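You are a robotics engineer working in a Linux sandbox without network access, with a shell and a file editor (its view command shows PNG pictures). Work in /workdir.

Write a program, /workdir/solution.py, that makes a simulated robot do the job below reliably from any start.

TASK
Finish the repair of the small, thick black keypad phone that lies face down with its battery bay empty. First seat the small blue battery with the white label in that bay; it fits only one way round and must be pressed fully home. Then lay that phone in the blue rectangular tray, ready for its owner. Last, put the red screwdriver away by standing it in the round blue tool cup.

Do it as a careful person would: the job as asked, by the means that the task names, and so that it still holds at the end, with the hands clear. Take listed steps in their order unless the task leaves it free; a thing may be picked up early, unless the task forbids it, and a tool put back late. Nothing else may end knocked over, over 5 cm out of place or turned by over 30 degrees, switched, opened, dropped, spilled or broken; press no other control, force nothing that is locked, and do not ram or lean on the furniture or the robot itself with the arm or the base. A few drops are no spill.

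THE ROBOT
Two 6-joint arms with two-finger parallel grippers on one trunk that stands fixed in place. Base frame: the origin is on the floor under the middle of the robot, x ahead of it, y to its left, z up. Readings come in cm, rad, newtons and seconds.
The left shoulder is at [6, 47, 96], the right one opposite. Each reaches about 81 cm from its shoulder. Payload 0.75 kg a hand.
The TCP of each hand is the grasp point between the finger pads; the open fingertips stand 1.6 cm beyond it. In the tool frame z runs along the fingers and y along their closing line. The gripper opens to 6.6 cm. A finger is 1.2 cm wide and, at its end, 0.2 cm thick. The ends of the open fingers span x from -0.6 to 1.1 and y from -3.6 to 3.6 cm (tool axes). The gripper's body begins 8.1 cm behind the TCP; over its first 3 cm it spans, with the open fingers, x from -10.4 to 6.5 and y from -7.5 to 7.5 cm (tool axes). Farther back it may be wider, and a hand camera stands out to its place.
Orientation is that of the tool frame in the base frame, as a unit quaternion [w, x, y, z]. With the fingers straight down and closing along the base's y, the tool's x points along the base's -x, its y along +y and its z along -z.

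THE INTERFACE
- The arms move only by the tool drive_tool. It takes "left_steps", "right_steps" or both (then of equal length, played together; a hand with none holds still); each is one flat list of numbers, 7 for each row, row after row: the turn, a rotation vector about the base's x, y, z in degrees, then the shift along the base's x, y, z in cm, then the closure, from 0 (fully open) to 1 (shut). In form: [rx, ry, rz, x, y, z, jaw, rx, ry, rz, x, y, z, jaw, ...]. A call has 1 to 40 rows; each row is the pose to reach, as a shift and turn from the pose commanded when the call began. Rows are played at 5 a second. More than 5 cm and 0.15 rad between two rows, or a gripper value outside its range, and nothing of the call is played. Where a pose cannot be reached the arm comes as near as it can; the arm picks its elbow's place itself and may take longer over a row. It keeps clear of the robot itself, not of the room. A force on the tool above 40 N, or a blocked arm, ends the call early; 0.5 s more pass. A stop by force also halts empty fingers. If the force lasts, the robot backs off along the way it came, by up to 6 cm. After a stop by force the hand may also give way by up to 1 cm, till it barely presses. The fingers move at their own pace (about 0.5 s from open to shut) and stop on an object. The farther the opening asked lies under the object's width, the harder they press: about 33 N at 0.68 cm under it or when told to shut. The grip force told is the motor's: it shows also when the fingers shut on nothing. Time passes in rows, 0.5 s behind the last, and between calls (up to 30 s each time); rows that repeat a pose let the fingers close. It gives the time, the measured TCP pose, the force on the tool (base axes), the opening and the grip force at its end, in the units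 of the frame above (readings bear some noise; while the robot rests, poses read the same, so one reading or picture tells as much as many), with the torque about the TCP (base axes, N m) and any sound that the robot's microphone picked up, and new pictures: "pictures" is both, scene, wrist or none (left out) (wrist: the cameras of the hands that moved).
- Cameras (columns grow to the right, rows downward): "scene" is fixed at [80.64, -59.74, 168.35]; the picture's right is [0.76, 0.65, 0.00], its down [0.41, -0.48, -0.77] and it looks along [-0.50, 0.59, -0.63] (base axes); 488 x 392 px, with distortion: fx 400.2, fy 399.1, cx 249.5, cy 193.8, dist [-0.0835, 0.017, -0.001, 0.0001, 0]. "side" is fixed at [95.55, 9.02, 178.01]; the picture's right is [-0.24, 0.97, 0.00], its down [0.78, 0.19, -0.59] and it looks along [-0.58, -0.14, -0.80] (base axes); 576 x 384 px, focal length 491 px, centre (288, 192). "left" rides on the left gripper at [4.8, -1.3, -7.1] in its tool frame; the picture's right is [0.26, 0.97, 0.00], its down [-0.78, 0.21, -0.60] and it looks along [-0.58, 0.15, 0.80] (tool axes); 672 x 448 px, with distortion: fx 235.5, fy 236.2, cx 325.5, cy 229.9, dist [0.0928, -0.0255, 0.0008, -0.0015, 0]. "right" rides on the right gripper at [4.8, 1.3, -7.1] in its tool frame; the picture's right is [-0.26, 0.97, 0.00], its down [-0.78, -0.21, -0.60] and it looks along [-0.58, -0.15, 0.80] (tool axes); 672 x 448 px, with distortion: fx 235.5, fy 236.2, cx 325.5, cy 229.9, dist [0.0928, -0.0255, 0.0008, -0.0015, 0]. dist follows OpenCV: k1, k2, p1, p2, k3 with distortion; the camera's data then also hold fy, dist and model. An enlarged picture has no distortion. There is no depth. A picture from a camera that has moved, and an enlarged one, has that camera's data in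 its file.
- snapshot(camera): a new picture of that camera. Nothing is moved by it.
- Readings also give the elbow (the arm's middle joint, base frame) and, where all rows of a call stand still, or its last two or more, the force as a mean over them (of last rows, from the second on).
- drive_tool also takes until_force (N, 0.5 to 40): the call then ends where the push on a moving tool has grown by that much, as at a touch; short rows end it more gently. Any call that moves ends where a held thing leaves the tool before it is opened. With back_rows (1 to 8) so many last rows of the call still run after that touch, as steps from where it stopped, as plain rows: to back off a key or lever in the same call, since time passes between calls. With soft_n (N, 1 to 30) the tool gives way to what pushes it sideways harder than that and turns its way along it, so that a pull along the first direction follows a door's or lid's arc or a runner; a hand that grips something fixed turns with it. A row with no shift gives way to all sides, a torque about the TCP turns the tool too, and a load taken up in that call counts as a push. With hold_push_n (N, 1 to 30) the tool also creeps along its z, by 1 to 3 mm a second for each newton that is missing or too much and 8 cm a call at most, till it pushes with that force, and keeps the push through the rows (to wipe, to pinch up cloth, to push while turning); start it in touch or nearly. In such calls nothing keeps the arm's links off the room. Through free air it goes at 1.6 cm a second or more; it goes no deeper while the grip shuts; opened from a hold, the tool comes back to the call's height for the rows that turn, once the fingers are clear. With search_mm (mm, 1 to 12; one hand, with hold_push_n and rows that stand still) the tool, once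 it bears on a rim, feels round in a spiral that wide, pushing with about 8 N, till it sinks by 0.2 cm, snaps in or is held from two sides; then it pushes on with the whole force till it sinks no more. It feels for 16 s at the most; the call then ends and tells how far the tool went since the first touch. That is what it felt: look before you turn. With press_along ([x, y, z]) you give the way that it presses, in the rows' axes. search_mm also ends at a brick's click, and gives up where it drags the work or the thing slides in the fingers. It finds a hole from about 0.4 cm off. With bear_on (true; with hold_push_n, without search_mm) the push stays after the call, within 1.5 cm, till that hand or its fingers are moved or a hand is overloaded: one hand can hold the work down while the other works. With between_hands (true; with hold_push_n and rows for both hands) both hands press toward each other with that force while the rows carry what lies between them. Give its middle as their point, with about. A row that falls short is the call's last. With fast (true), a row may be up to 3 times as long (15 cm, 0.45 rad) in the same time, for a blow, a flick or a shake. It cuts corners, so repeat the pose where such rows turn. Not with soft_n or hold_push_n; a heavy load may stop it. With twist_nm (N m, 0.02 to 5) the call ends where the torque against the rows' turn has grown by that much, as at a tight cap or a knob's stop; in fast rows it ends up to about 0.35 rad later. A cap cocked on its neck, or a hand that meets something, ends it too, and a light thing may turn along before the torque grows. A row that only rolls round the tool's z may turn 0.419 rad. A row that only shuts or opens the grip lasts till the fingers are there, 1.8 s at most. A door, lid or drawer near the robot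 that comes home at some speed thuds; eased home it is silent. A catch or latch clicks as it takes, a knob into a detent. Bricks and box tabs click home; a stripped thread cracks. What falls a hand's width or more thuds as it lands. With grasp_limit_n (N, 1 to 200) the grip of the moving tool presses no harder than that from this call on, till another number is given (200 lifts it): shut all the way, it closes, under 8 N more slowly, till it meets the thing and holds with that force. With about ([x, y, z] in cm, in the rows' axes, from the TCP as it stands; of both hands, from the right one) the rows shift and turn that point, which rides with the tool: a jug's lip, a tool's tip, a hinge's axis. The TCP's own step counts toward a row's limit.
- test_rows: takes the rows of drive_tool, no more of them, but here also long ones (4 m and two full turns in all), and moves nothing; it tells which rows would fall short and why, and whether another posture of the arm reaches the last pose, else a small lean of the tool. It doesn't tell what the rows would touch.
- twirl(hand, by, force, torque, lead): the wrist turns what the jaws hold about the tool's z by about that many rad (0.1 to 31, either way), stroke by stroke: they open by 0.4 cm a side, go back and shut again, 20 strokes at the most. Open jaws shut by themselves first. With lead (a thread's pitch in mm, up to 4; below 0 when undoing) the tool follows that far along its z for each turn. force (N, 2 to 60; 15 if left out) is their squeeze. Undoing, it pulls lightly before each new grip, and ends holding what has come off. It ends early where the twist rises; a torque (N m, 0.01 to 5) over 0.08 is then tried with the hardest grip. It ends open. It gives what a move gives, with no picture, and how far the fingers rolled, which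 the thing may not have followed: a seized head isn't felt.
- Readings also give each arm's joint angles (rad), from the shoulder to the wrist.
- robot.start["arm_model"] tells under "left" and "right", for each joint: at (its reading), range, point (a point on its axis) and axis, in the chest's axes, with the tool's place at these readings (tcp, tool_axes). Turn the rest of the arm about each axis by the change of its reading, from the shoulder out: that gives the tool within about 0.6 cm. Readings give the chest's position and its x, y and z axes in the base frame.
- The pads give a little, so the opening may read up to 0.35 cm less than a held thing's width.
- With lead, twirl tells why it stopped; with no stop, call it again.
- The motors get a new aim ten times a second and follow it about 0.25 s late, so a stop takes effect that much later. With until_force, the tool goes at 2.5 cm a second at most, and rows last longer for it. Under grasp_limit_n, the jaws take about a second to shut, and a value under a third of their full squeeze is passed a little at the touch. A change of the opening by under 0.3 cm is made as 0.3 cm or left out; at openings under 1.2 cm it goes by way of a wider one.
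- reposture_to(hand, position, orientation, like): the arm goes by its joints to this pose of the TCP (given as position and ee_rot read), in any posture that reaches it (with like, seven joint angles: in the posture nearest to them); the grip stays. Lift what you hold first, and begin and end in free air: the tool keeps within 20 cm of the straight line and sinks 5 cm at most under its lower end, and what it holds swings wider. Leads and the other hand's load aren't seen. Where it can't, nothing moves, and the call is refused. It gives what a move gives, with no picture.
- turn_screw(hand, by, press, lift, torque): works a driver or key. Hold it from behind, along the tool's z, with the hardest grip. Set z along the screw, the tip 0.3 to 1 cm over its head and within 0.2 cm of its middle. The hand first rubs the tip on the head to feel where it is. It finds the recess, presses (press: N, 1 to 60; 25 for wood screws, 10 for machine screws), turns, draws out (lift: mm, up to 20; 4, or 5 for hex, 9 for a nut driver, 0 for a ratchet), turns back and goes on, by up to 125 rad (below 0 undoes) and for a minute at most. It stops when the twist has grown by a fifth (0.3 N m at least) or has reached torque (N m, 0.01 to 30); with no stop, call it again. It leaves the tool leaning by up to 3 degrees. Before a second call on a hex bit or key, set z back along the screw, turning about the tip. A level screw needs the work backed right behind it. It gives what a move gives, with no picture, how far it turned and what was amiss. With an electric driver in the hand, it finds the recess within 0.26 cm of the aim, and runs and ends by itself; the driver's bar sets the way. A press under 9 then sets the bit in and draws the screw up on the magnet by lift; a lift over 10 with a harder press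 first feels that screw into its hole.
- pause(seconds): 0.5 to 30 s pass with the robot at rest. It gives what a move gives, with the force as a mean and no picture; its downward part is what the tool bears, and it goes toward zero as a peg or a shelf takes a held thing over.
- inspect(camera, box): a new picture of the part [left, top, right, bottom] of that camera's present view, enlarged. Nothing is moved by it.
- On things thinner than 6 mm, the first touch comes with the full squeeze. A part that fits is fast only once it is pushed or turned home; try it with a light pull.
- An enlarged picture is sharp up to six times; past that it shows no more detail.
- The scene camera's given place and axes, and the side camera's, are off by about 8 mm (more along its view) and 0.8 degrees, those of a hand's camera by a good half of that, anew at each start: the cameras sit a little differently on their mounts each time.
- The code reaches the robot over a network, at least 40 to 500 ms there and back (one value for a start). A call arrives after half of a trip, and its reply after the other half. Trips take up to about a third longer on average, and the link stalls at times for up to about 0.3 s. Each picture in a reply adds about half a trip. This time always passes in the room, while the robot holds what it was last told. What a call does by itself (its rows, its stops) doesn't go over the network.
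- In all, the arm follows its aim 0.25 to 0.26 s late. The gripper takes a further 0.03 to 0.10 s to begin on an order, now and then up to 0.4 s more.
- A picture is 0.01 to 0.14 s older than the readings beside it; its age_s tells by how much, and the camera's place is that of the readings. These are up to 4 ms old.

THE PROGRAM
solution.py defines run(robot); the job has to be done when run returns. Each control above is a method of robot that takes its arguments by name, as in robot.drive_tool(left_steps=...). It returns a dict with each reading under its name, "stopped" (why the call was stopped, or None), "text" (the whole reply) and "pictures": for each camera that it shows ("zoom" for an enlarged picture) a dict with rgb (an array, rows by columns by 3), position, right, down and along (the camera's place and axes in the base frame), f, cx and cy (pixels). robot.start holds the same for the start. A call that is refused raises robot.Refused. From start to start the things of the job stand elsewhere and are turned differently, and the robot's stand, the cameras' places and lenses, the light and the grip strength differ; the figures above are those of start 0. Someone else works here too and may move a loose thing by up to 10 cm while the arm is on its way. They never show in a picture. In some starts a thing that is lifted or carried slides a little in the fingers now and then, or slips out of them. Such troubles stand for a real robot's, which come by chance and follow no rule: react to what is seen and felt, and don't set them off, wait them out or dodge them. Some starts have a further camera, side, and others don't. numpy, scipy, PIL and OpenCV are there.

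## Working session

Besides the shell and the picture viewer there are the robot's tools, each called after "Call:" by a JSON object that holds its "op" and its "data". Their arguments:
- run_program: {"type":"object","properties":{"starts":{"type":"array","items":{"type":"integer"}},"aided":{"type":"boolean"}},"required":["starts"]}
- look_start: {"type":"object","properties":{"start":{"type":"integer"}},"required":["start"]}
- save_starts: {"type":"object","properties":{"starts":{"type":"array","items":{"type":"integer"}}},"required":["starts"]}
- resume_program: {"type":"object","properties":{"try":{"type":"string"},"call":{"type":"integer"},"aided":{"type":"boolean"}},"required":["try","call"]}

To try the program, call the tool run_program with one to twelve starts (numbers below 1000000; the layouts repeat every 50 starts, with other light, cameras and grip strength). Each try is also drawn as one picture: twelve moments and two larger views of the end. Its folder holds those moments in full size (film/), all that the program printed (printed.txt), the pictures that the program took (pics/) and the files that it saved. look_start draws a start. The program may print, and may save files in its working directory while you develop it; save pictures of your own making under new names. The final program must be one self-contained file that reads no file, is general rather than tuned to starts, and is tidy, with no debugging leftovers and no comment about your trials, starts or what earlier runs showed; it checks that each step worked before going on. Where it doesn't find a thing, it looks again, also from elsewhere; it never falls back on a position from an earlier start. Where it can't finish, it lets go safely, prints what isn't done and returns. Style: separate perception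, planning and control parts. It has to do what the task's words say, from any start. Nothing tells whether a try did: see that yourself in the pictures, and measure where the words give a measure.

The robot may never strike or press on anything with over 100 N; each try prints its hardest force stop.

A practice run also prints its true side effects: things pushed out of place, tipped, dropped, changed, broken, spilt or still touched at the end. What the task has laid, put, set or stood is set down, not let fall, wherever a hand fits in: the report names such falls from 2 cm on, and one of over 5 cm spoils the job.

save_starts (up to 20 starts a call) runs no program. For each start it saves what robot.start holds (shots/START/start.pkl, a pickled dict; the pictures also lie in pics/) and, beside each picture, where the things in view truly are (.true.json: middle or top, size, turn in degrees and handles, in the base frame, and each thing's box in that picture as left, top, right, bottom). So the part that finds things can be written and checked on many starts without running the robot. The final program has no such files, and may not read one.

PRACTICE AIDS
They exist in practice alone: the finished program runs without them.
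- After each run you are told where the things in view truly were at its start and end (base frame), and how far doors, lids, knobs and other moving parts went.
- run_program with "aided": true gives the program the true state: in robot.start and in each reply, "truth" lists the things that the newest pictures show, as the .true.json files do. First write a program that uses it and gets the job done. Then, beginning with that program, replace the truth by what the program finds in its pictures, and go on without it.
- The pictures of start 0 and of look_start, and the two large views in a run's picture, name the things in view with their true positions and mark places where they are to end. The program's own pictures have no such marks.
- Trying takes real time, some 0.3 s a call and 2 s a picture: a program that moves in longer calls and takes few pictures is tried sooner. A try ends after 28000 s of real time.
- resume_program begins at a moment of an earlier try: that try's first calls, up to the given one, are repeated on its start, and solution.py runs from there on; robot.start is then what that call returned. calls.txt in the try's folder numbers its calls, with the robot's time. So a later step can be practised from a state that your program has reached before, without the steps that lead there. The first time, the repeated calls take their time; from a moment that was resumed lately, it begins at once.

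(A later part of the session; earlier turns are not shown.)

Call:
{"op": "run_program", "data": {"starts": [536,537,538,539,540,541,542,543,544,545,546,547]}}

```text
start 536: the program ran to its end; ended at 600 s after 334 calls; force stops 0; side effects: none; picture: runs/053_start536/film.png
truly, at the start (base frame, cm): keypad phone middle [45.5, -7.5, 90.7], turned 38.0 degrees; blue parts tray middle [48.8, 24.6, 91.7], turned -1.0 degrees; red screwdriver middle [37.5, 5.8, 90.5], turned -16.0 degrees; blue tool cup middle [66.1, 7.5, 94.3], turned -90.0 degrees; swivel cap middle [35.9, 0.3, 90.6], turned to -0.0 degrees (shut 0.0, open 360.0); blue battery middle [49.0, -18.0, 90.3], turned -90.0 degrees
truly, at the end (base frame, cm): keypad phone middle [48.9, 24.5, 91.1], turned 179.0 degrees; blue parts tray middle [48.8, 24.6, 91.7], turned -1.0 degrees; red screwdriver middle [63.4, 7.1, 96.0], turned 88.0 degrees; blue tool cup middle [66.1, 7.5, 94.3], turned -90.0 degrees; blue battery middle [48.9, 26.0, 91.5], turned 180.0 degrees; silver middle frame middle [59.6, 31.2, 90.3], turned -2.0 degrees
truly, parts that move: swivel cap turns from 0 (shut) to 360 (open) degrees: -0 at the start, -0 to -0 on the way, -0 at the end; swivel cap turns from 0 (shut) to 360 (open) degrees: -0 at the start, -0 to -0 on the way, -0 at the end; swivel cap turns from 0 (shut) to 360 (open) degrees: 0 at the start, 0 to 0 on the way, 0 at the end; power button slides from 0 (shut) to 1 (open) mm: -0 at the start, -0 to -0 on the way, -0 at the end; right board screw turns from 0 (shut) to 1080 (open) degrees: 0 at the start, 0 to 0 on the way, 0 at the end; tweezers leg turns from 0 (shut) to 3 (open) degrees: 3 at the start, 3 to 3 on the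 way, 3 at the end; swivel cap turns from 0 (shut) to 360 (open) degrees: 1.1 at the start, 1.1 to 1.1 on the way, 1.1 at the end; swivel cap turns from 0 (shut) to 360 (open) degrees: 1.1 at the start, 1.1 to 1.1 on the way, 1.1 at the end
Done: the battery is home, the phone lies in the tray and the screwdriver stands in the cup.

start 537: the program ran to its end; ended at 427 s after 204 calls; force stops 0; side effects: none; picture: runs/053_start537/film.png
truly, at the start (base frame, cm): keypad phone middle [36.0, -6.9, 90.7], turned -140.0 degrees; blue parts tray middle [43.4, 25.8, 91.7], turned 103.0 degrees; red screwdriver middle [55.7, 9.6, 90.5], turned 16.0 degrees; blue tool cup middle [66.1, 7.5, 94.3], turned -90.0 degrees; blue battery middle [49.0, -18.0, 90.3], turned -90.0 degrees; swivel cap middle [57.3, 4.1, 90.6], turned to -0.0 degrees (shut 0.0, open 360.0)
truly, at the end (base frame, cm): keypad phone middle [43.5, 25.8, 91.1], turned -77.0 degrees; blue parts tray middle [43.4, 25.8, 91.7], turned 103.0 degrees; red screwdriver middle [65.0, 9.6, 95.9], turned 21.0 degrees; blue tool cup middle [66.1, 7.5, 94.3], turned -90.0 degrees; blue battery middle [42.0, 25.5, 91.5], turned -77.0 degrees; silver middle frame middle [59.6, 31.2, 90.3], turned -2.0 degrees
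truly, parts that move: swivel cap turns from 0 (shut) to 360 (open) degrees: -0 at the start, -0 to -0 on the way, -0 at the end; swivel cap turns from 0 (shut) to 360 (open) degrees: -0 at the start, -0 to -0 on the way, -0 at the end; swivel cap turns from 0 (shut) to 360 (open) degrees: 0 at the start, 0 to 0 on the way, 0 at the end; power button slides from 0 (shut) to 1 (open) mm: -0 at the start, -0 to -0 on the way, -0 at the end; left board screw turns from 0 (shut) to 1080 (open) degrees: 0 at the start, 0 to 0 on the way, 0 at the end; tweezers leg turns from 0 (shut) to 3 (open) degrees: 3 at the start, 3 to 3 on the way, 3 at the end; swivel cap turns from 0 (shut) to 360 (open) degrees: 4 at the start, 4 to 4 on the way, 4 at the end; swivel cap turns from 0 (shut) to 360 (open) degrees: 2.5 at the start, 2.5 to 2.5 on the way, 2.5 at the end
Done: the battery is home, the phone lies in the tray and the screwdriver stands in the cup.

start 538: the program ran to its end; ended at 325 s after 194 calls; force stops 0; side effects: none; picture: runs/053_start538/film.png
truly, at the start (base frame, cm): keypad phone middle [35.4, 0.5, 90.7], turned 165.0 degrees; blue parts tray middle [34.3, 22.9, 91.7], turned -137.0 degrees; red screwdriver middle [44.9, 7.6, 90.5], turned -4.0 degrees; blue tool cup middle [61.1, 12.5, 94.3], turned -90.0 degrees; swivel cap middle [44.6, 1.8, 90.6], turned to -0.0 degrees (shut 0.0, open 360.0); silver middle frame middle [54.6, 36.2, 90.3], turned -2.0 degrees; torch box lid middle [67.6, -41.6, 95.3], turned to -0.0 degrees (shut 0.0, open 105.0); old screen middle [61.1, -31.5, 90.1], turned -91.0 degrees; white glue tube middle [62.0, -31.1, 91.4], turned -78.0 degrees; blue battery middle [44.0, -13.0, 90.3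], turned -90.0 degrees; head torch middle [67.5, -41.8, 92.3], turned -84.0 degrees; phone battery middle [59.2, -2.1, 90.7], turned -36.0 degrees; opened phone middle [59.9, -1.1, 90.8], turned -36.0 degrees
truly, at the end (base frame, cm): keypad phone middle [34.2, 22.9, 91.1], turned 42.0 degrees; blue parts tray middle [34.3, 22.9, 91.7], turned -137.0 degrees; red screwdriver middle [60.0, 14.6, 95.9], turned 46.0 degrees; blue tool cup middle [61.1, 12.5, 94.3], turned -90.0 degrees; blue battery middle [35.3, 21.8, 91.5], turned 42.0 degrees; silver middle frame middle [54.6, 36.2, 90.3], turned -2.0 degrees; old screen middle [61.1, -31.5, 90.1], turned -91.0 degrees; white glue tube middle [62.0, -31.1, 91.4], turned -78.0 degrees; swivel cap middle [59.5, 16.1, 101.4], turned to -98.1 degrees (shut 0.0, open 360.0)
truly, parts that move: swivel cap turns from 0 (shut) to 360 (open) degrees: -0 at the start, -98.1 to -0 on the way, -98.1 at the end; torch box lid turns from 0 (shut) to 105 (open) degrees: -0 at the start, -0 to -0 on the way, -0 at the end; power button slides from 0 (shut) to 1 (open) mm: -0 at the start, -0 to -0 on the way, -0 at the end; left board screw turns from 0 (shut) to 1080 (open) degrees: 0 at the start, 0 to 0 on the way, 0 at the end; right board screw turns from 0 (shut) to 1080 (open) degrees: 0 at the start, 0 to 0 on the way, 0 at the end; swivel cap turns from 0 (shut) to 360 (open) degrees: -0 at the start, -0 to -0 on the way, -0 at the end; swivel cap turns from 0 (shut) to 360 (open) degrees: 0 at the start, 0 to 0 on the way, 0 at the end; tweezers leg turns from 0 (shut) to 3 (open) degrees: 3 at the start, 3 to 3 on the way, 3 at the end
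Done: the battery is home, the phone lies in the tray and the screwdriver stands in the cup.

start 539: the program ran to its end; ended at 341 s after 185 calls; force stops 0; side effects: none; picture: runs/053_start539/film.png
truly, at the start (base frame, cm): keypad phone middle [41.6, -3.8, 90.7], turned -17.0 degrees; blue parts tray middle [28.8, 10.9, 91.7], turned 165.0 degrees; red screwdriver middle [47.4, 11.0, 90.5], turned 176.0 degrees; blue tool cup middle [61.1, 7.5, 94.3], turned -90.0 degrees; blue battery middle [44.0, -18.0, 90.3], turned -90.0 degrees; swivel cap middle [47.8, 16.8, 90.6], turned to -0.0 degrees (shut 0.0, open 360.0); phone battery middle [59.2, -7.1, 90.7], turned -36.0 degrees; opened phone middle [59.9, -6.1, 90.8], turned -36.0 degrees; red work mat top [61.3, -17.3, 90.3], turned -90.0 degrees; silver middle frame middle [54.6, 31.2, 90.3], turned -2.0 degrees
truly, at the end (base frame, cm): keypad phone middle [28.7, 10.8, 91.1], turned -15.0 degrees; blue parts tray middle [28.8, 10.9, 91.7], turned 165.0 degrees; red screwdriver middle [63.1, 7.1, 95.8], turned 71.0 degrees; blue tool cup middle [61.1, 7.5, 94.3], turned -90.0 degrees; blue battery middle [28.3, 9.3, 91.5], turned -15.0 degrees; silver middle frame middle [54.6, 31.2, 90.3], turned -2.0 degrees; old screen middle [61.1, -36.5, 90.1], turned -91.0 degrees; white glue tube middle [62.0, -36.2, 91.4], turned -78.0 degrees; plum 6.5 inch screen guard middle [60.0, -26.4, 90.0], turned -77.0 degrees
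truly, parts that move: swivel cap turns from 0 (shut) to 360 (open) degrees: -0 at the start, -0 to -0 on the way, -0 at the end; swivel cap turns from 0 (shut) to 360 (open) degrees: -0 at the start, -0 to -0 on the way, -0 at the end; swivel cap turns from 0 (shut) to 360 (open) degrees: 0 at the start, 0 to 0 on the way, 0 at the end; tweezers leg turns from 0 (shut) to 3 (open) degrees: 3 at the start, 3 to 3 on the way, 3 at the end; power button slides from 0 (shut) to 1 (open) mm: -0 at the start, -0 to -0 on the way, -0 at the end; left board screw turns from 0 (shut) to 1080 (open) degrees: 0 at the start, 0 to 0 on the way, 0 at the end; swivel cap turns from 0 (shut) to 360 (open) degrees: -0.4 at the start, -0.4 to -0.4 on the way, -0.4 at the end; swivel cap turns from 0 (shut) to 360 (open) degrees: -0.4 at the start, -0.4 to -0.4 on the way, -0.4 at the end
Done: the battery is home, the phone lies in the tray and the screwdriver stands in the cup.

start 540: the program ran to its end; ended at 362 s after 192 calls; force stops 0; side effects: none; picture: runs/053_start540/film.png
truly, at the start (base frame, cm): keypad phone middle [47.9, 0.8, 90.7], turned 61.0 degrees; blue parts tray middle [40.4, 22.4, 91.7], turned -38.0 degrees; red screwdriver middle [54.3, 16.3, 90.5], turned -18.0 degrees; blue tool cup middle [67.4, 7.9, 94.3], turned 5.0 degrees; blue battery middle [49.0, -18.0, 90.3], turned -90.0 degrees; swivel cap middle [52.5, 10.8, 90.6], turned to -0.0 degrees (shut 0.0, open 360.0)
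truly, at the end (base frame, cm): keypad phone middle [40.4, 22.4, 91.1], turned -38.0 degrees; blue parts tray middle [40.4, 22.4, 91.7], turned -38.0 degrees; red screwdriver middle [66.5, 10.1, 95.9], turned 11.0 degrees; blue tool cup middle [67.4, 7.9, 94.3], turned 5.0 degrees; blue battery middle [39.4, 21.2, 91.5], turned -36.0 degrees; silver middle frame middle [59.6, 31.2, 90.3], turned -2.0 degrees
truly, parts that move: swivel cap turns from 0 (shut) to 360 (open) degrees: -0 at the start, -0 to -0 on the way, -0 at the end; swivel cap turns from 0 (shut) to 360 (open) degrees: -0 at the start, -0 to -0 on the way, -0 at the end; tweezers leg turns from 0 (shut) to 3 (open) degrees: 3 at the start, 3 to 3 on the way, 3 at the end; swivel cap turns from 0 (shut) to 360 (open) degrees: 0 at the start, 0 to 0 on the way, 0 at the end; power button slides from 0 (shut) to 1 (open) mm: -0 at the start, -0 to -0 on the way, -0 at the end; left board screw turns from 0 (shut) to 1080 (open) degrees: 0 at the start, 0 to 0 on the way, 0 at the end; right board screw turns from 0 (shut) to 1080 (open) degrees: 0 at the start, 0 to 0 on the way, 0 at the end; swivel cap turns from 0 (shut) to 360 (open) degrees: -4.5 at the start, -4.5 to -4.5 on the way, -4.5 at the end
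Done: the battery is home, the phone lies in the tray and the screwdriver stands in the cup.

start 541: the program ran to its end; ended at 306 s after 144 calls; force stops 0; side effects: none; picture: runs/053_start541/film.png
truly, at the start (base frame, cm): keypad phone middle [30.7, -11.8, 90.7], turned -142.0 degrees; blue parts tray middle [38.4, 28.2, 91.7], turned 124.0 degrees; red screwdriver middle [35.5, 6.2, 90.5], turned 17.0 degrees; blue tool cup middle [63.3, 8.2, 94.3], turned -83.0 degrees; swivel cap middle [37.2, 0.7, 90.6], turned to -0.0 degrees (shut 0.0, open 360.0); blue battery middle [44.0, -18.0, 90.3], turned -90.0 degrees; phone battery middle [59.2, -7.1, 90.7], turned -36.0 degrees; opened phone middle [59.9, -6.1, 90.8], turned -36.0 degrees; silver middle frame middle [54.6, 31.2, 90.3], turned -2.0 degrees; red work mat top [61.3, -17.3, 90.3], turned -90.0 degrees
truly, at the end (base frame, cm): keypad phone middle [38.4, 28.4, 91.1], turned -56.0 degrees; blue parts tray middle [38.3, 28.3, 91.7], turned 124.0 degrees; red screwdriver middle [63.4, 8.2, 94.9], turned 26.0 degrees; blue tool cup middle [63.3, 8.1, 94.3], turned -83.0 degrees; blue battery middle [37.1, 27.5, 91.5], turned -56.0 degrees; silver middle frame middle [54.6, 31.2, 90.3], turned -2.0 degrees; old screen middle [61.1, -36.5, 90.1], turned -91.0 degrees; white glue tube middle [62.0, -36.1, 91.4], turned -78.0 degrees; plum 6.5 inch screen guard middle [60.0, -26.4, 90.0], turned -77.0 degrees
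truly, parts that move: swivel cap turns from 0 (shut) to 360 (open) degrees: -0 at the start, -0 to -0 on the way, -0 at the end; power button slides from 0 (shut) to 1 (open) mm: -0 at the start, -0 to -0 on the way, -0 at the end; right board screw turns from 0 (shut) to 1080 (open) degrees: 0 at the start, 0 to 0 on the way, 0 at the end; swivel cap turns from 0 (shut) to 360 (open) degrees: -0 at the start, -0 to -0 on the way, -0 at the end; swivel cap turns from 0 (shut) to 360 (open) degrees: 0 at the start, 0 to 0 on the way, 0 at the end; tweezers leg turns from 0 (shut) to 3 (open) degrees: 3 at the start, 3 to 3 on the way, 3 at the end; swivel cap turns from 0 (shut) to 360 (open) degrees: -0.7 at the start, -0.7 to -0.7 on the way, -0.7 at the end; swivel cap turns from 0 (shut) to 360 (open) degrees: -0.9 at the start, -0.9 to -0.9 on the way, -0.9 at the end
Done: the battery is home, the phone lies in the tray and the screwdriver stands in the cup.

start 542: the program ran to its end; ended at 375 s after 191 calls; force stops 0; side effects: none; picture: runs/053_start542/film.png
truly, at the start (base frame, cm): keypad phone middle [36.5, -10.2, 90.7], turned -74.0 degrees; blue parts tray middle [31.1, 8.2, 91.7], turned 95.0 degrees; red screwdriver middle [45.2, 2.4, 90.5], turned 32.0 degrees; blue tool cup middle [54.9, -0.6, 94.3], turned -179.0 degrees; blue battery middle [44.0, -28.0, 90.3], turned -90.0 degrees; swivel cap middle [48.2, -2.5, 90.6], turned to -0.0 degrees (shut 0.0, open 360.0); phone battery middle [59.2, -17.1, 90.7], turned -36.0 degrees; opened phone middle [59.9, -16.1, 90.8], turned -36.0 degrees; silver middle frame middle [54.6, 21.2, 90.3], turned -2.0 degrees; red work mat top [61.3, -27.3, 90.3], turned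 -90.0 degrees
truly, at the end (base frame, cm): keypad phone middle [31.1, 8.1, 91.1], turned -85.0 degrees; blue parts tray middle [31.1, 8.2, 91.7], turned 95.0 degrees; red screwdriver middle [57.2, 0.4, 95.9], turned 113.0 degrees; blue tool cup middle [54.9, -0.6, 94.3], turned -179.0 degrees; blue battery middle [29.5, 8.0, 91.5], turned -85.0 degrees; silver middle frame middle [54.6, 21.2, 90.3], turned -2.0 degrees; plum 6.5 inch screen guard middle [60.0, -36.4, 90.0], turned -77.0 degrees; old screen middle [61.1, -46.5, 90.1], turned -91.0 degrees; white glue tube middle [62.0, -46.1, 91.4], turned -78.0 degrees
truly, parts that move: swivel cap turns from 0 (shut) to 360 (open) degrees: -0 at the start, -0 to -0 on the way, -0 at the end; power button slides from 0 (shut) to 1 (open) mm: -0 at the start, -0 to -0 on the way, -0 at the end; swivel cap turns from 0 (shut) to 360 (open) degrees: -0 at the start, -0 to 1 on the way, 1 at the end; swivel cap turns from 0 (shut) to 360 (open) degrees: 0 at the start, 0 to 0 on the way, 0 at the end; tweezers leg turns from 0 (shut) to 3 (open) degrees: 3 at the start, 3 to 3 on the way, 3 at the end; swivel cap turns from 0 (shut) to 360 (open) degrees: 1.1 at the start, 1.1 to 1.1 on the way, 1.1 at the end; swivel cap turns from 0 (shut) to 360 (open) degrees: 1.1 at the start, 1.1 to 1.1 on the way, 1.1 at the end; swivel cap turns from 0 (shut) to 360 (open) degrees: 1.1 at the start, 1.1 to 1.1 on the way, 1.1 at the end
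Done: the battery is home, the phone lies in the tray and the screwdriver stands in the cup.

start 543: the program ran to its end; ended at 772 s after 395 calls; force stops 0; side effects: none; picture: runs/053_start543/film.png
truly, at the start (base frame, cm): keypad phone middle [38.3, -7.5, 90.7], turned 47.0 degrees; blue parts tray middle [44.3, 29.5, 91.7], turned 71.0 degrees; red screwdriver middle [40.2, 6.0, 90.5], turned 165.0 degrees; blue tool cup middle [66.1, 7.5, 94.3], turned -90.0 degrees; swivel cap middle [41.7, 11.6, 90.6], turned to -0.0 degrees (shut 0.0, open 360.0); blue battery middle [49.0, -18.0, 90.3], turned -90.0 degrees
truly, at the end (base frame, cm): keypad phone middle [44.4, 29.6, 91.1], turned -108.0 degrees; blue parts tray middle [44.3, 29.5, 91.7], turned 71.0 degrees; red screwdriver middle [63.8, 8.1, 95.9], turned 65.0 degrees; blue tool cup middle [66.1, 7.5, 94.3], turned -90.0 degrees; blue battery middle [42.9, 30.1, 91.5], turned -109.0 degrees; silver middle frame middle [59.6, 31.2, 90.3], turned -2.0 degrees
truly, parts that move: swivel cap turns from 0 (shut) to 360 (open) degrees: -0 at the start, -0 to -0 on the way, -0 at the end; power button slides from 0 (shut) to 1 (open) mm: -0 at the start, -0 to -0 on the way, -0 at the end; left board screw turns from 0 (shut) to 1080 (open) degrees: 0 at the start, 0 to 0 on the way, 0 at the end; swivel cap turns from 0 (shut) to 360 (open) degrees: -0 at the start, -0 to -0 on the way, -0 at the end; swivel cap turns from 0 (shut) to 360 (open) degrees: 0 at the start, 0 to 0 on the way, 0 at the end; tweezers leg turns from 0 (shut) to 3 (open) degrees: 3 at the start, 3 to 3 on the way, 3 at the end; swivel cap turns from 0 (shut) to 360 (open) degrees: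 -2 at the start, -2 to -2 on the way, -2 at the end; swivel cap turns from 0 (shut) to 360 (open) degrees: -2 at the start, -2 to -2 on the way, -2 at the end
Done: the battery is home, the phone lies in the tray and the screwdriver stands in the cup.

start 544: the program ran to its end; ended at 357 s after 205 calls; force stops 0; side effects: none; picture: runs/053_start544/film.png
truly, at the start (base frame, cm): keypad phone middle [38.3, -0.1, 90.7], turned 79.0 degrees; blue parts tray middle [39.1, 27.0, 91.7], turned -150.0 degrees; red screwdriver middle [40.2, 13.7, 90.5], turned 98.0 degrees; blue tool cup middle [54.9, 9.5, 94.3], turned 15.0 degrees; swivel cap middle [46.0, 14.5, 90.6], turned to -0.0 degrees (shut 0.0, open 360.0); silver middle frame middle [54.6, 31.2, 90.3], turned -2.0 degrees; blue battery middle [44.0, -18.0, 90.3], turned -90.0 degrees; old screen middle [61.1, -36.5, 90.1], turned -91.0 degrees; white glue tube middle [62.0, -36.1, 91.4], turned -78.0 degrees; torch box lid middle [67.6, -46.6, 95.3], turned to -0.0 degrees (shut 0.0, open 105.0); head torch middle [67.5, -46.8, 92.3], turned -84.0 degrees; plum 6.5 inch screen guard middle [60.0, -26.4, 90.0], turned -77.0 degrees; clear torch box middle [67.6, -46.7, 92.3], turned -84.0 degrees
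truly, at the end (base frame, cm): keypad phone middle [39.1, 27.1, 91.1], turned 30.0 degrees; blue parts tray middle [39.1, 27.0, 91.7], turned -150.0 degrees; red screwdriver middle [57.1, 10.1, 95.8], turned 93.0 degrees; blue tool cup middle [54.9, 9.5, 94.3], turned 15.0 degrees; blue battery middle [39.9, 25.8, 91.5], turned 31.0 degrees; silver middle frame middle [54.6, 31.2, 90.3], turned -2.0 degrees; old screen middle [61.1, -36.5, 90.1], turned -91.0 degrees; white glue tube middle [62.0, -36.1, 91.4], turned -78.0 degrees; plum 6.5 inch screen guard middle [60.0, -26.4, 90.0], turned -77.0 degrees
truly, parts that move: swivel cap turns from 0 (shut) to 360 (open) degrees: -0 at the start, -0 to -0 on the way, -0 at the end; torch box lid turns from 0 (shut) to 105 (open) degrees: -0 at the start, -0 to -0 on the way, -0 at the end; power button slides from 0 (shut) to 1 (open) mm: -0 at the start, -0 to -0 on the way, -0 at the end; left board screw turns from 0 (shut) to 1080 (open) degrees: 0 at the start, 0 to 0 on the way, 0 at the end; right board screw turns from 0 (shut) to 1080 (open) degrees: 0 at the start, 0 to 0 on the way, 0 at the end; swivel cap turns from 0 (shut) to 360 (open) degrees: -0 at the start, -1.9 to -0 on the way, -1.9 at the end; swivel cap turns from 0 (shut) to 360 (open) degrees: 0 at the start, 0 to 0 on the way, 0 at the end; tweezers leg turns from 0 (shut) to 3 (open) degrees: 3 at the start, 3 to 3 on the way, 3 at the end
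Done: the battery is home, the phone lies in the tray and the screwdriver stands in the cup.

start 545: the program ran to its end; ended at 328 s after 174 calls; force stops 0; side effects: none; picture: runs/053_start545/film.png
truly, at the start (base frame, cm): keypad phone middle [29.6, -9.5, 90.7], turned -106.0 degrees; blue parts tray middle [28.4, 14.7, 91.7], turned 175.0 degrees; red screwdriver middle [45.8, 6.0, 90.5], turned 2.0 degrees; blue tool cup middle [53.3, 8.5, 94.3], turned -160.0 degrees; swivel cap middle [46.0, 0.3, 90.6], turned to -0.0 degrees (shut 0.0, open 360.0); blue battery middle [44.0, -23.0, 90.3], turned -90.0 degrees; silver middle frame middle [54.6, 26.2, 90.3], turned -2.0 degrees; phone battery middle [59.2, -12.1, 90.7], turned -36.0 degrees; opened phone middle [59.9, -11.1, 90.8], turned -36.0 degrees; red work mat top [61.3, -22.3, 90.3], turned -90.0 degrees
truly, at the end (base frame, cm): keypad phone middle [28.5, 14.8, 91.1], turned -5.0 degrees; blue parts tray middle [28.4, 14.7, 91.7], turned 175.0 degrees; red screwdriver middle [52.7, 6.3, 95.8], turned 164.0 degrees; blue tool cup middle [53.3, 8.5, 94.3], turned -160.0 degrees; blue battery middle [28.3, 13.2, 91.5], turned -5.0 degrees; silver middle frame middle [54.6, 26.2, 90.3], turned -2.0 degrees; old screen middle [61.0, -41.5, 90.1], turned -91.0 degrees; plum 6.5 inch screen guard middle [60.0, -31.4, 90.0], turned -77.0 degrees; white glue tube middle [62.0, -41.2, 91.4], turned -78.0 degrees
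truly, parts that move: swivel cap turns from 0 (shut) to 360 (open) degrees: -0 at the start, -0 to -0 on the way, -0 at the end; power button slides from 0 (shut) to 1 (open) mm: -0 at the start, -0 to -0 on the way, -0 at the end; swivel cap turns from 0 (shut) to 360 (open) degrees: -0 at the start, -0 to -0 on the way, -0 at the end; swivel cap turns from 0 (shut) to 360 (open) degrees: 0 at the start, 0 to 0 on the way, 0 at the end; tweezers leg turns from 0 (shut) to 3 (open) degrees: 3 at the start, 3 to 3 on the way, 3 at the end; left board screw turns from 0 (shut) to 1080 (open) degrees: 0 at the start, 0 to 0 on the way, 0 at the end; swivel cap turns from 0 (shut) to 360 (open) degrees: 1.7 at the start, 1.7 to 1.7 on the way, 1.7 at the end; swivel cap turns from 0 (shut) to 360 (open) degrees: 0.9 at the start, 0.9 to 0.9 on the way, 0.9 at the end
Done: the battery is home, the phone lies in the tray and the screwdriver stands in the cup.

start 546: the program ran to its end; ended at 237 s after 151 calls; force stops 0; side effects: none; picture: runs/053_start546/film.png
truly, at the start (base frame, cm): keypad phone middle [31.7, 2.4, 90.7], turned -128.0 degrees; blue parts tray middle [35.3, 32.1, 91.7], turned 76.0 degrees; red screwdriver middle [33.3, 12.4, 90.5], turned -112.0 degrees; blue tool cup middle [61.1, 12.5, 94.3], turned -90.0 degrees; swivel cap middle [27.9, 14.5, 90.6], turned to -0.0 degrees (shut 0.0, open 360.0); silver middle frame middle [54.6, 36.2, 90.3], turned -2.0 degrees; torch box lid middle [67.6, -41.6, 95.3], turned to -0.0 degrees (shut 0.0, open 105.0); old screen middle [61.1, -31.5, 90.1], turned -91.0 degrees; white glue tube middle [62.0, -31.1, 91.4], turned -78.0 degrees; head torch middle [67.5,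 -41.8, 92.3], turned -84.0 degrees; blue battery middle [44.0, -13.0, 90.3], turned -90.0 degrees
truly, at the end (base frame, cm): keypad phone middle [35.2, 32.1, 91.1], turned -105.0 degrees; blue parts tray middle [35.3, 32.1, 91.7], turned 76.0 degrees; red screwdriver middle [62.1, 10.4, 95.9], turned 13.0 degrees; blue tool cup middle [61.1, 12.5, 94.3], turned -90.0 degrees; blue battery middle [33.7, 32.5, 91.5], turned -104.0 degrees; silver middle frame middle [54.6, 36.2, 90.3], turned -2.0 degrees; old screen middle [61.1, -31.5, 90.1], turned -91.0 degrees; white glue tube middle [62.0, -31.1, 91.4], turned -78.0 degrees
truly, parts that move: swivel cap turns from 0 (shut) to 360 (open) degrees: -0 at the start, -0 to -0 on the way, -0 at the end; torch box lid turns from 0 (shut) to 105 (open) degrees: -0 at the start, -0 to -0 on the way, -0 at the end; SIM tray slides from 0 (shut) to 22 (open) mm: 0 at the start, 0 to 0 on the way, 0 at the end; left board screw turns from 0 (shut) to 1080 (open) degrees: 0 at the start, 0 to 0 on the way, 0 at the end; swivel cap turns from 0 (shut) to 360 (open) degrees: -0 at the start, -0 to -0 on the way, -0 at the end; swivel cap turns from 0 (shut) to 360 (open) degrees: 0 at the start, 0 to 0 on the way, 0 at the end; tweezers leg turns from 0 (shut) to 3 (open) degrees: 3 at the start, 3 to 3 on the way, 3 at the end; power button slides from 0 (shut) to 1 (open) mm: -0 at the start, -0 to -0 on the way, -0 at the end
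Done: the battery is home, the phone lies in the tray and the screwdriver stands in the cup.

start 547: the program ran to its end; ended at 483 s after 263 calls; force stops 0; side effects: none; picture: runs/053_start547/film.png
truly, at the start (base frame, cm): keypad phone middle [46.9, 4.4, 90.7], turned 140.0 degrees; blue parts tray middle [38.9, 23.3, 91.7], turned -88.0 degrees; red screwdriver middle [36.4, 11.4, 90.5], turned 152.0 degrees; blue tool cup middle [59.0, 19.2, 94.3], turned 162.0 degrees; swivel cap middle [39.1, 16.5, 90.6], turned to -0.0 degrees (shut 0.0, open 360.0); blue battery middle [49.0, -13.0, 90.3], turned -90.0 degrees
truly, at the end (base frame, cm): keypad phone middle [39.0, 23.0, 91.1], turned -89.0 degrees; blue parts tray middle [38.9, 23.2, 91.7], turned -88.0 degrees; red screwdriver middle [61.1, 19.8, 95.8], turned 115.0 degrees; blue tool cup middle [59.0, 19.2, 94.3], turned 162.0 degrees; blue battery middle [37.5, 23.0, 91.5], turned -88.0 degrees; silver middle frame middle [59.6, 36.2, 90.3], turned -2.0 degrees; swivel cap middle [62.8, 20.0, 101.3], turned to -0.1 degrees (shut 0.0, open 360.0)
truly, parts that move: swivel cap turns from 0 (shut) to 360 (open) degrees: -0 at the start, -0.1 to -0 on the way, -0.1 at the end; tweezers leg turns from 0 (shut) to 3 (open) degrees: 3 at the start, 3 to 3 on the way, 3 at the end; power button slides from 0 (shut) to 1 (open) mm: -0 at the start, -0 to -0 on the way, -0 at the end; swivel cap turns from 0 (shut) to 360 (open) degrees: -0 at the start, -0.1 to -0 on the way, -0.1 at the end; swivel cap turns from 0 (shut) to 360 (open) degrees: 0 at the start, 0 to 0 on the way, 0 at the end; left board screw turns from 0 (shut) to 1080 (open) degrees: 0 at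 the start, 0 to 0 on the way, 0 at the end; swivel cap turns from 0 (shut) to 360 (open) degrees: -0.1 at the start, -0.1 to -0.1 on the way, -0.1 at the end; swivel cap turns from 0 (shut) to 360 (open) degrees: -0.1 at the start, -0.1 to -0.1 on the way, -0.1 at the end
Done: the battery is home, the phone lies in the tray and the screwdriver stands in the cup.
```

```bash
cd /workdir; grep -H ">>>" runs/053_*/log.txt | grep -v "Done\|NO SIDE" | cut -c6-170; echo; sed -n 1,45p runs/052_start529/log.txt | cut -c1-160; echo ...; grep -B22 -A14 "meets the cup" runs/052_start529/log.txt | cut -c1-170
```

```text
053_start536/log.txt: 59  117.8 >>> setback: the battery slipped out of the fingers
053_start536/log.txt: 84  151.3 >>> setback: the battery slipped out of the fingers
053_start536/log.txt:114  211.1 >>> setback: no grip brings the battery there
053_start536/log.txt:163  297.4 >>> setback: the battery slipped out of the fingers
053_start538/log.txt: 27   42.6 >>> setback: the battery slipped out of the fingers
053_start538/log.txt:143  234.1 >>> setback: the screwdriver slipped out of the fingers
053_start540/log.txt: 17   39.7 >>> setback: the phone has moved
053_start541/log.txt: 14   37.9 >>> setback: the phone has moved
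053_start543/log.txt: 36   70.6 >>> setback: the battery slipped out of the fingers
053_start543/log.txt: 61  104.5 >>> setback: the battery lies askew
053_start543/log.txt: 80  132.8 >>> setback: the battery lies askew
053_start543/log.txt:111  191.0 >>> setback: the battery lies askew
053_start543/log.txt:141  245.4 >>> setback: the battery lies askew
053_start543/log.txt:200  361.4 >>> setback: the phone with its battery slipped out of the fingers
053_start543/log.txt:232  436.6 >>> setback: the phone with its battery slipped out of the fingers
053_start543/log.txt:274  529.1 >>> setback: the phone with its battery slipped out of the fingers
053_start544/log.txt: 29   44.7 >>> setback: the battery slipped out of the fingers
053_start547/log.txt:110  195.5 >>> setback: the battery cannot be brought over the bay
053_start547/log.txt:167  295.1 >>> setback: the phone with its battery slipped out of the fingers

  1    5.8   travel left [ 25.    40.89 113.  ] err [0.08 0.1  0.09] 0.7 q [-0.3  -0.29  1.6  -0.01  1.84 -0.3 ]
  1    5.8   settle [0. 0. 0.] 0.0 h 21.46
  2    5.8 fingers 0.67 [ 0.44 -0.1  -1.   -0.07  0.02  0.17]
  3    9.6   travel right [ 25.   -40.89 113.  ] err [-0.07  0.06  0.05] 0.4 q [ 0.32 -0.3   1.61 -0.    1.83  0.31]
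  3    9.6   settle [0. 0. 0.] 0.0 h 21.44
  4    9.6 fingers 0.75 [-0.04  0.17 -0.41 -0.07  0.02  0.13]
  6    9.6 v001_Batter doubt 2.0 sup 1.00 seen 1.00 delta [ 0.34 -0.27 -0.62 -1.45  0.92 -0.29] 
  7    9.6 v002_Phone doubt 2.0 sup 1.00 seen 1.00 delta [ 0.23 -0.08 -0.2  -0.37 -0.42  0.86] 
  8    9.6 v003_Tray doubt 2.0 sup 0.90 seen 0.92 delta [ 0.18 -0.02  0.23 -1.64 -1.66  0.95] 
  9    9.6 v004_Tray doubt 2.0 sup 0.90 seen 0.92 delta [ -1.99   2.24  -0.5   -3.81  -4.48 -90.06] 
 10    9.6 v005_Cup doubt 2.0 sup 0.85 seen 1.00 delta [ 0.05  0.05 -0.18  0.74 -0.56  0.  ] 
 11    9.6 v006_Screwd doubt 2.0 sup 0.87 seen 1.00 delta [ -0.01  -4.42   0.01   0.19   0.62 179.66] 
 12    9.6 v007_Screwd doubt 2.0 sup 0.88 seen 1.00 delta [ 0.01  0.16 -0.08 -2.34  0.06 -0.37] 
 12    9.6 PLAN battery right cost 1.6 y 0.0 tilt -6 roll 0 cam +1 goal tilt 6
 13   20.2   viewpoint ['battery'] [0.  0.  3.4]
 14   27.4   travel right [ 42.6  -14.25  95.1 ] err [-0.12 -0.18  0.1 ] 1.2 q [ 0.76  0.64  1.11 -0.07  1.33 -2.37]
 15   27.4 v008_Batter doubt 2.0 sup 1.00 seen 1.00 delta [-1.27  0.62 -0.15 -1.63  1.    2.38] 
 15   27.4   lean right [-1.   -1.63 -2.38] dz 0.13
 17   27.4 v009_Cup doubt 2.0 sup 0.85 seen 1.00 delta [ 0.    0.   -0.05  0.13 -0.14 -0.  ] 
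 17   27.4   watch []
 19   27.4 v010_Tray doubt 2.0 sup 0.90 seen 0.92 delta [ 0.08  0.02  0.12  0.19 -0.49 -0.15] 
 20   27.4 v011_Tray doubt 2.0 sup 0.90 seen 0.92 delta [ -2.02   2.18  -0.44  -4.43  -3.87 -89.9 ] 
 20   27.4   watch []
 20   27.4 >>> setback: no grip brings the battery there
 20   27.4 detour [ 34.5   -1.61  90.     0.     0.   180.  ] 3.8919865895717534
 20   27.4 PLAN phone left cost 0.7 y -0.2 tilt -12 roll 0 cam +1 goal tilt 12
 21   40.0   travel right [ 25.   -40.89 113.  ] err [0.56 0.27 0.78] 3.5 q [ 0.31 -0.22  1.53  0.01  1.91  0.27]
 22   41.0   viewpoint ['phone'] [0.   0.   4.32]
 24   51.0   travel left [35.68  0.65 96.21] err [-0.19  0.17  0.11] 1.1 q [-1.04  0.79  0.84  0.11  1.36  2.54]
 25   51.0 v012_Phone_FAIL doubt 2.054334328131092
 27   51.0 v013_Phone doubt 2.0 sup 1.00 seen 0.48 delta [ 0.09 -0.05 -0.09 -0.1   0.21  0.47] 
 28   51.0 v014_Phone doubt 2.0 sup 1.00 seen 0.49 delta [ 0.32 -0.18 -0.45  0.1  -0.03  0.41] 
 29   51.0 v015_Phone doubt 2.0 sup 1.00 seen 0.49 delta [ 0.81 -0.49 -1.14 -0.15 -0.53  0.24] 
 31   51.0 v016_Phone doubt 2.0 sup 0.96 seen 0.86 delta [ 0.02  0.11  0.15  0.27 -0.06  0.05] 
 31   51.0   watch ['phone']
 31   51.0 >>> setback: the phone has moved
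 31   51.0 PLAN battery right cost 0.3 y 0.0 tilt 0 roll 0 cam +1 goal tilt 0
 33   69.0   travel left [ 25.    40.89 113.  ] err [ 0.56 -0.27  0.9 ] 3.8 q [-0.32 -0.23  1.53  0.01  1.91 -0.32]
 34   70.0   viewpoint ['battery'] [0.  0.  3.4]
 35   77.3   travel right [ 43.6  -13.14  95.1 ] err [-0.02 -0.11 -0.12] 1.1 q [ 0.72  0.77  0.91  0.03  1.49 -2.46]
 36   77.3 v017_Batter doubt 2.0 sup 1.00 seen 1.00 delta [-0.1   0.    0.12 -0.03  0.58  0.26] 
 36   77.3   lean right [-1.58 -1.67 -2.63] dz 0.01
 38   77.3 v018_Cup doubt 2.0 sup 0.85 seen 1.00 delta [ 0.01  0.02 -0.01  0.17 -0.15 -0.  ] 
 38   77.3   watch []
 40   77.3 v019_Tray doubt 2.0 sup 0.92 seen 0.92 delta [ 0.08  0.02  0.13  0.24 -0.48 -0.14] 
...
138  234.3   settle [-0.12  0.1   0.09] 0.2 h 1.63
139  236.1     slide [-0.   -0.06  0.02] 0.3
139  236.1   settle [-0.   -0.06  0.02] 0.3 h 0.06
140  237.3   GRIP 0.7
141  239.1     slide [ 0.    0.03 -0.72] 0.5
142  240.6     slide [ 0.14  0.06 -0.17] 0.5
143  240.6 v051_held sup 0.80 seen 0.85 delta [ 0.07  0.02 -0.03 -0.14  0.01  0.65]
143  240.6 PLAN screwdriver left cost 1.4 y -3.8 tilt -12 roll 0 cam +1 goal tilt 70
145  253.2   travel left [ 62.15  12.12 109.87] err [ 0.25 -0.37 -0.12] 2.5 q [-0.75  0.77  0.83  1.09  0.78 -1.28]
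147  253.2 v052_Cup doubt 2.0 sup 0.85 seen 0.79 delta [ 0.   -0.01 -0.09  0.01 -0.13 -0.  ] 
147  253.2   watch []
148  253.2 v053_held sup 0.84 seen 0.85 delta [-0.14 -0.06  0.07 -0.08  0.01  0.28]
149  253.2 v054_Cup doubt 2.0 sup 0.93 seen 0.79 delta [-0.92 -1.23 -0.38 -0.69  0.64 -0.  ] 
149  253.2 v055_hang sup 0.46 delta [-0.46 -0.09 -0.68 -3.38 -0.05  1.38]
150  253.2 v056_Cup doubt 2.0 sup 0.90 seen 0.85 delta [-1.95  1.48 -0.35  0.99  0.93  0.  ] 
150  253.2 v057_hang sup 0.66 delta [-0.42 -0.08 -0.63 -3.33 -0.02  0.09]
151  261.4     slide [ 0.26 -0.18 -0.48] 0.3
152  263.1     slide [ 0.09  0.03 -0.09] 0.2
152  263.1   settle [ 0.09  0.03 -0.09] 0.2 h 9.93
153  264.9     slide [-0.22  0.03 -0.59] 0.8
154  266.8     slide [-0.19  0.21  1.32] 1.3
155  270.7     slide [ 0.29 -0.2  -0.53] 0.2
155  270.7 >>> setback: the screwdriver meets the cup's rim
155  270.7 PLAN screwdriver left cost 1.3 y -3.7 tilt -16 roll -0 cam +1 goal tilt 66
156  272.1   travel left [ 61.86  12.64 109.86] err [-0.08  0.07  0.03] 0.2 q [-0.75  0.75  0.83  1.02  0.84 -1.24]
158  272.1 v058_Cup doubt 2.0 sup 0.88 seen 0.81 delta [-0.01 -0.02 -0.12  0.11 -0.18  0.  ] 
158  272.1   watch []
159  272.1 v059_held sup 0.84 seen 0.85 delta [ 0.04 -0.    0.22  3.28  0.01 -0.23]
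160  272.1 v060_Cup doubt 2.0 sup 0.88 seen 0.78 delta [-0.51 -1.66 -0.4  -0.77  0.69  0.  ] 
160  272.1 v061_hang sup 0.41 delta [-0.04  0.01 -0.15 -2.74 -0.05  1.1 ]
161  272.1 v062_Cup doubt 2.0 sup 0.94 seen 0.94 delta [-1.54  1.08 -0.36  1.07  0.99  0.  ] 
161  272.1 v063_hang sup 0.66 delta [-0.02 -0.01 -0.14 -3.03 -0.02  0.31]
161  272.1   settle [-0.14  0.12  0.02] 0.8 h 10.05
162  280.2     slide [-0.2   0.11  0.46] 0.5
163  282.2     slide [-0.03  0.06  0.11] 0.2
164  284.2     slide [-0.06  0.12  0.1 ] 0.2
164  284.2   settle [-0.06  0.12  0.1 ] 0.2 h 0.93
```

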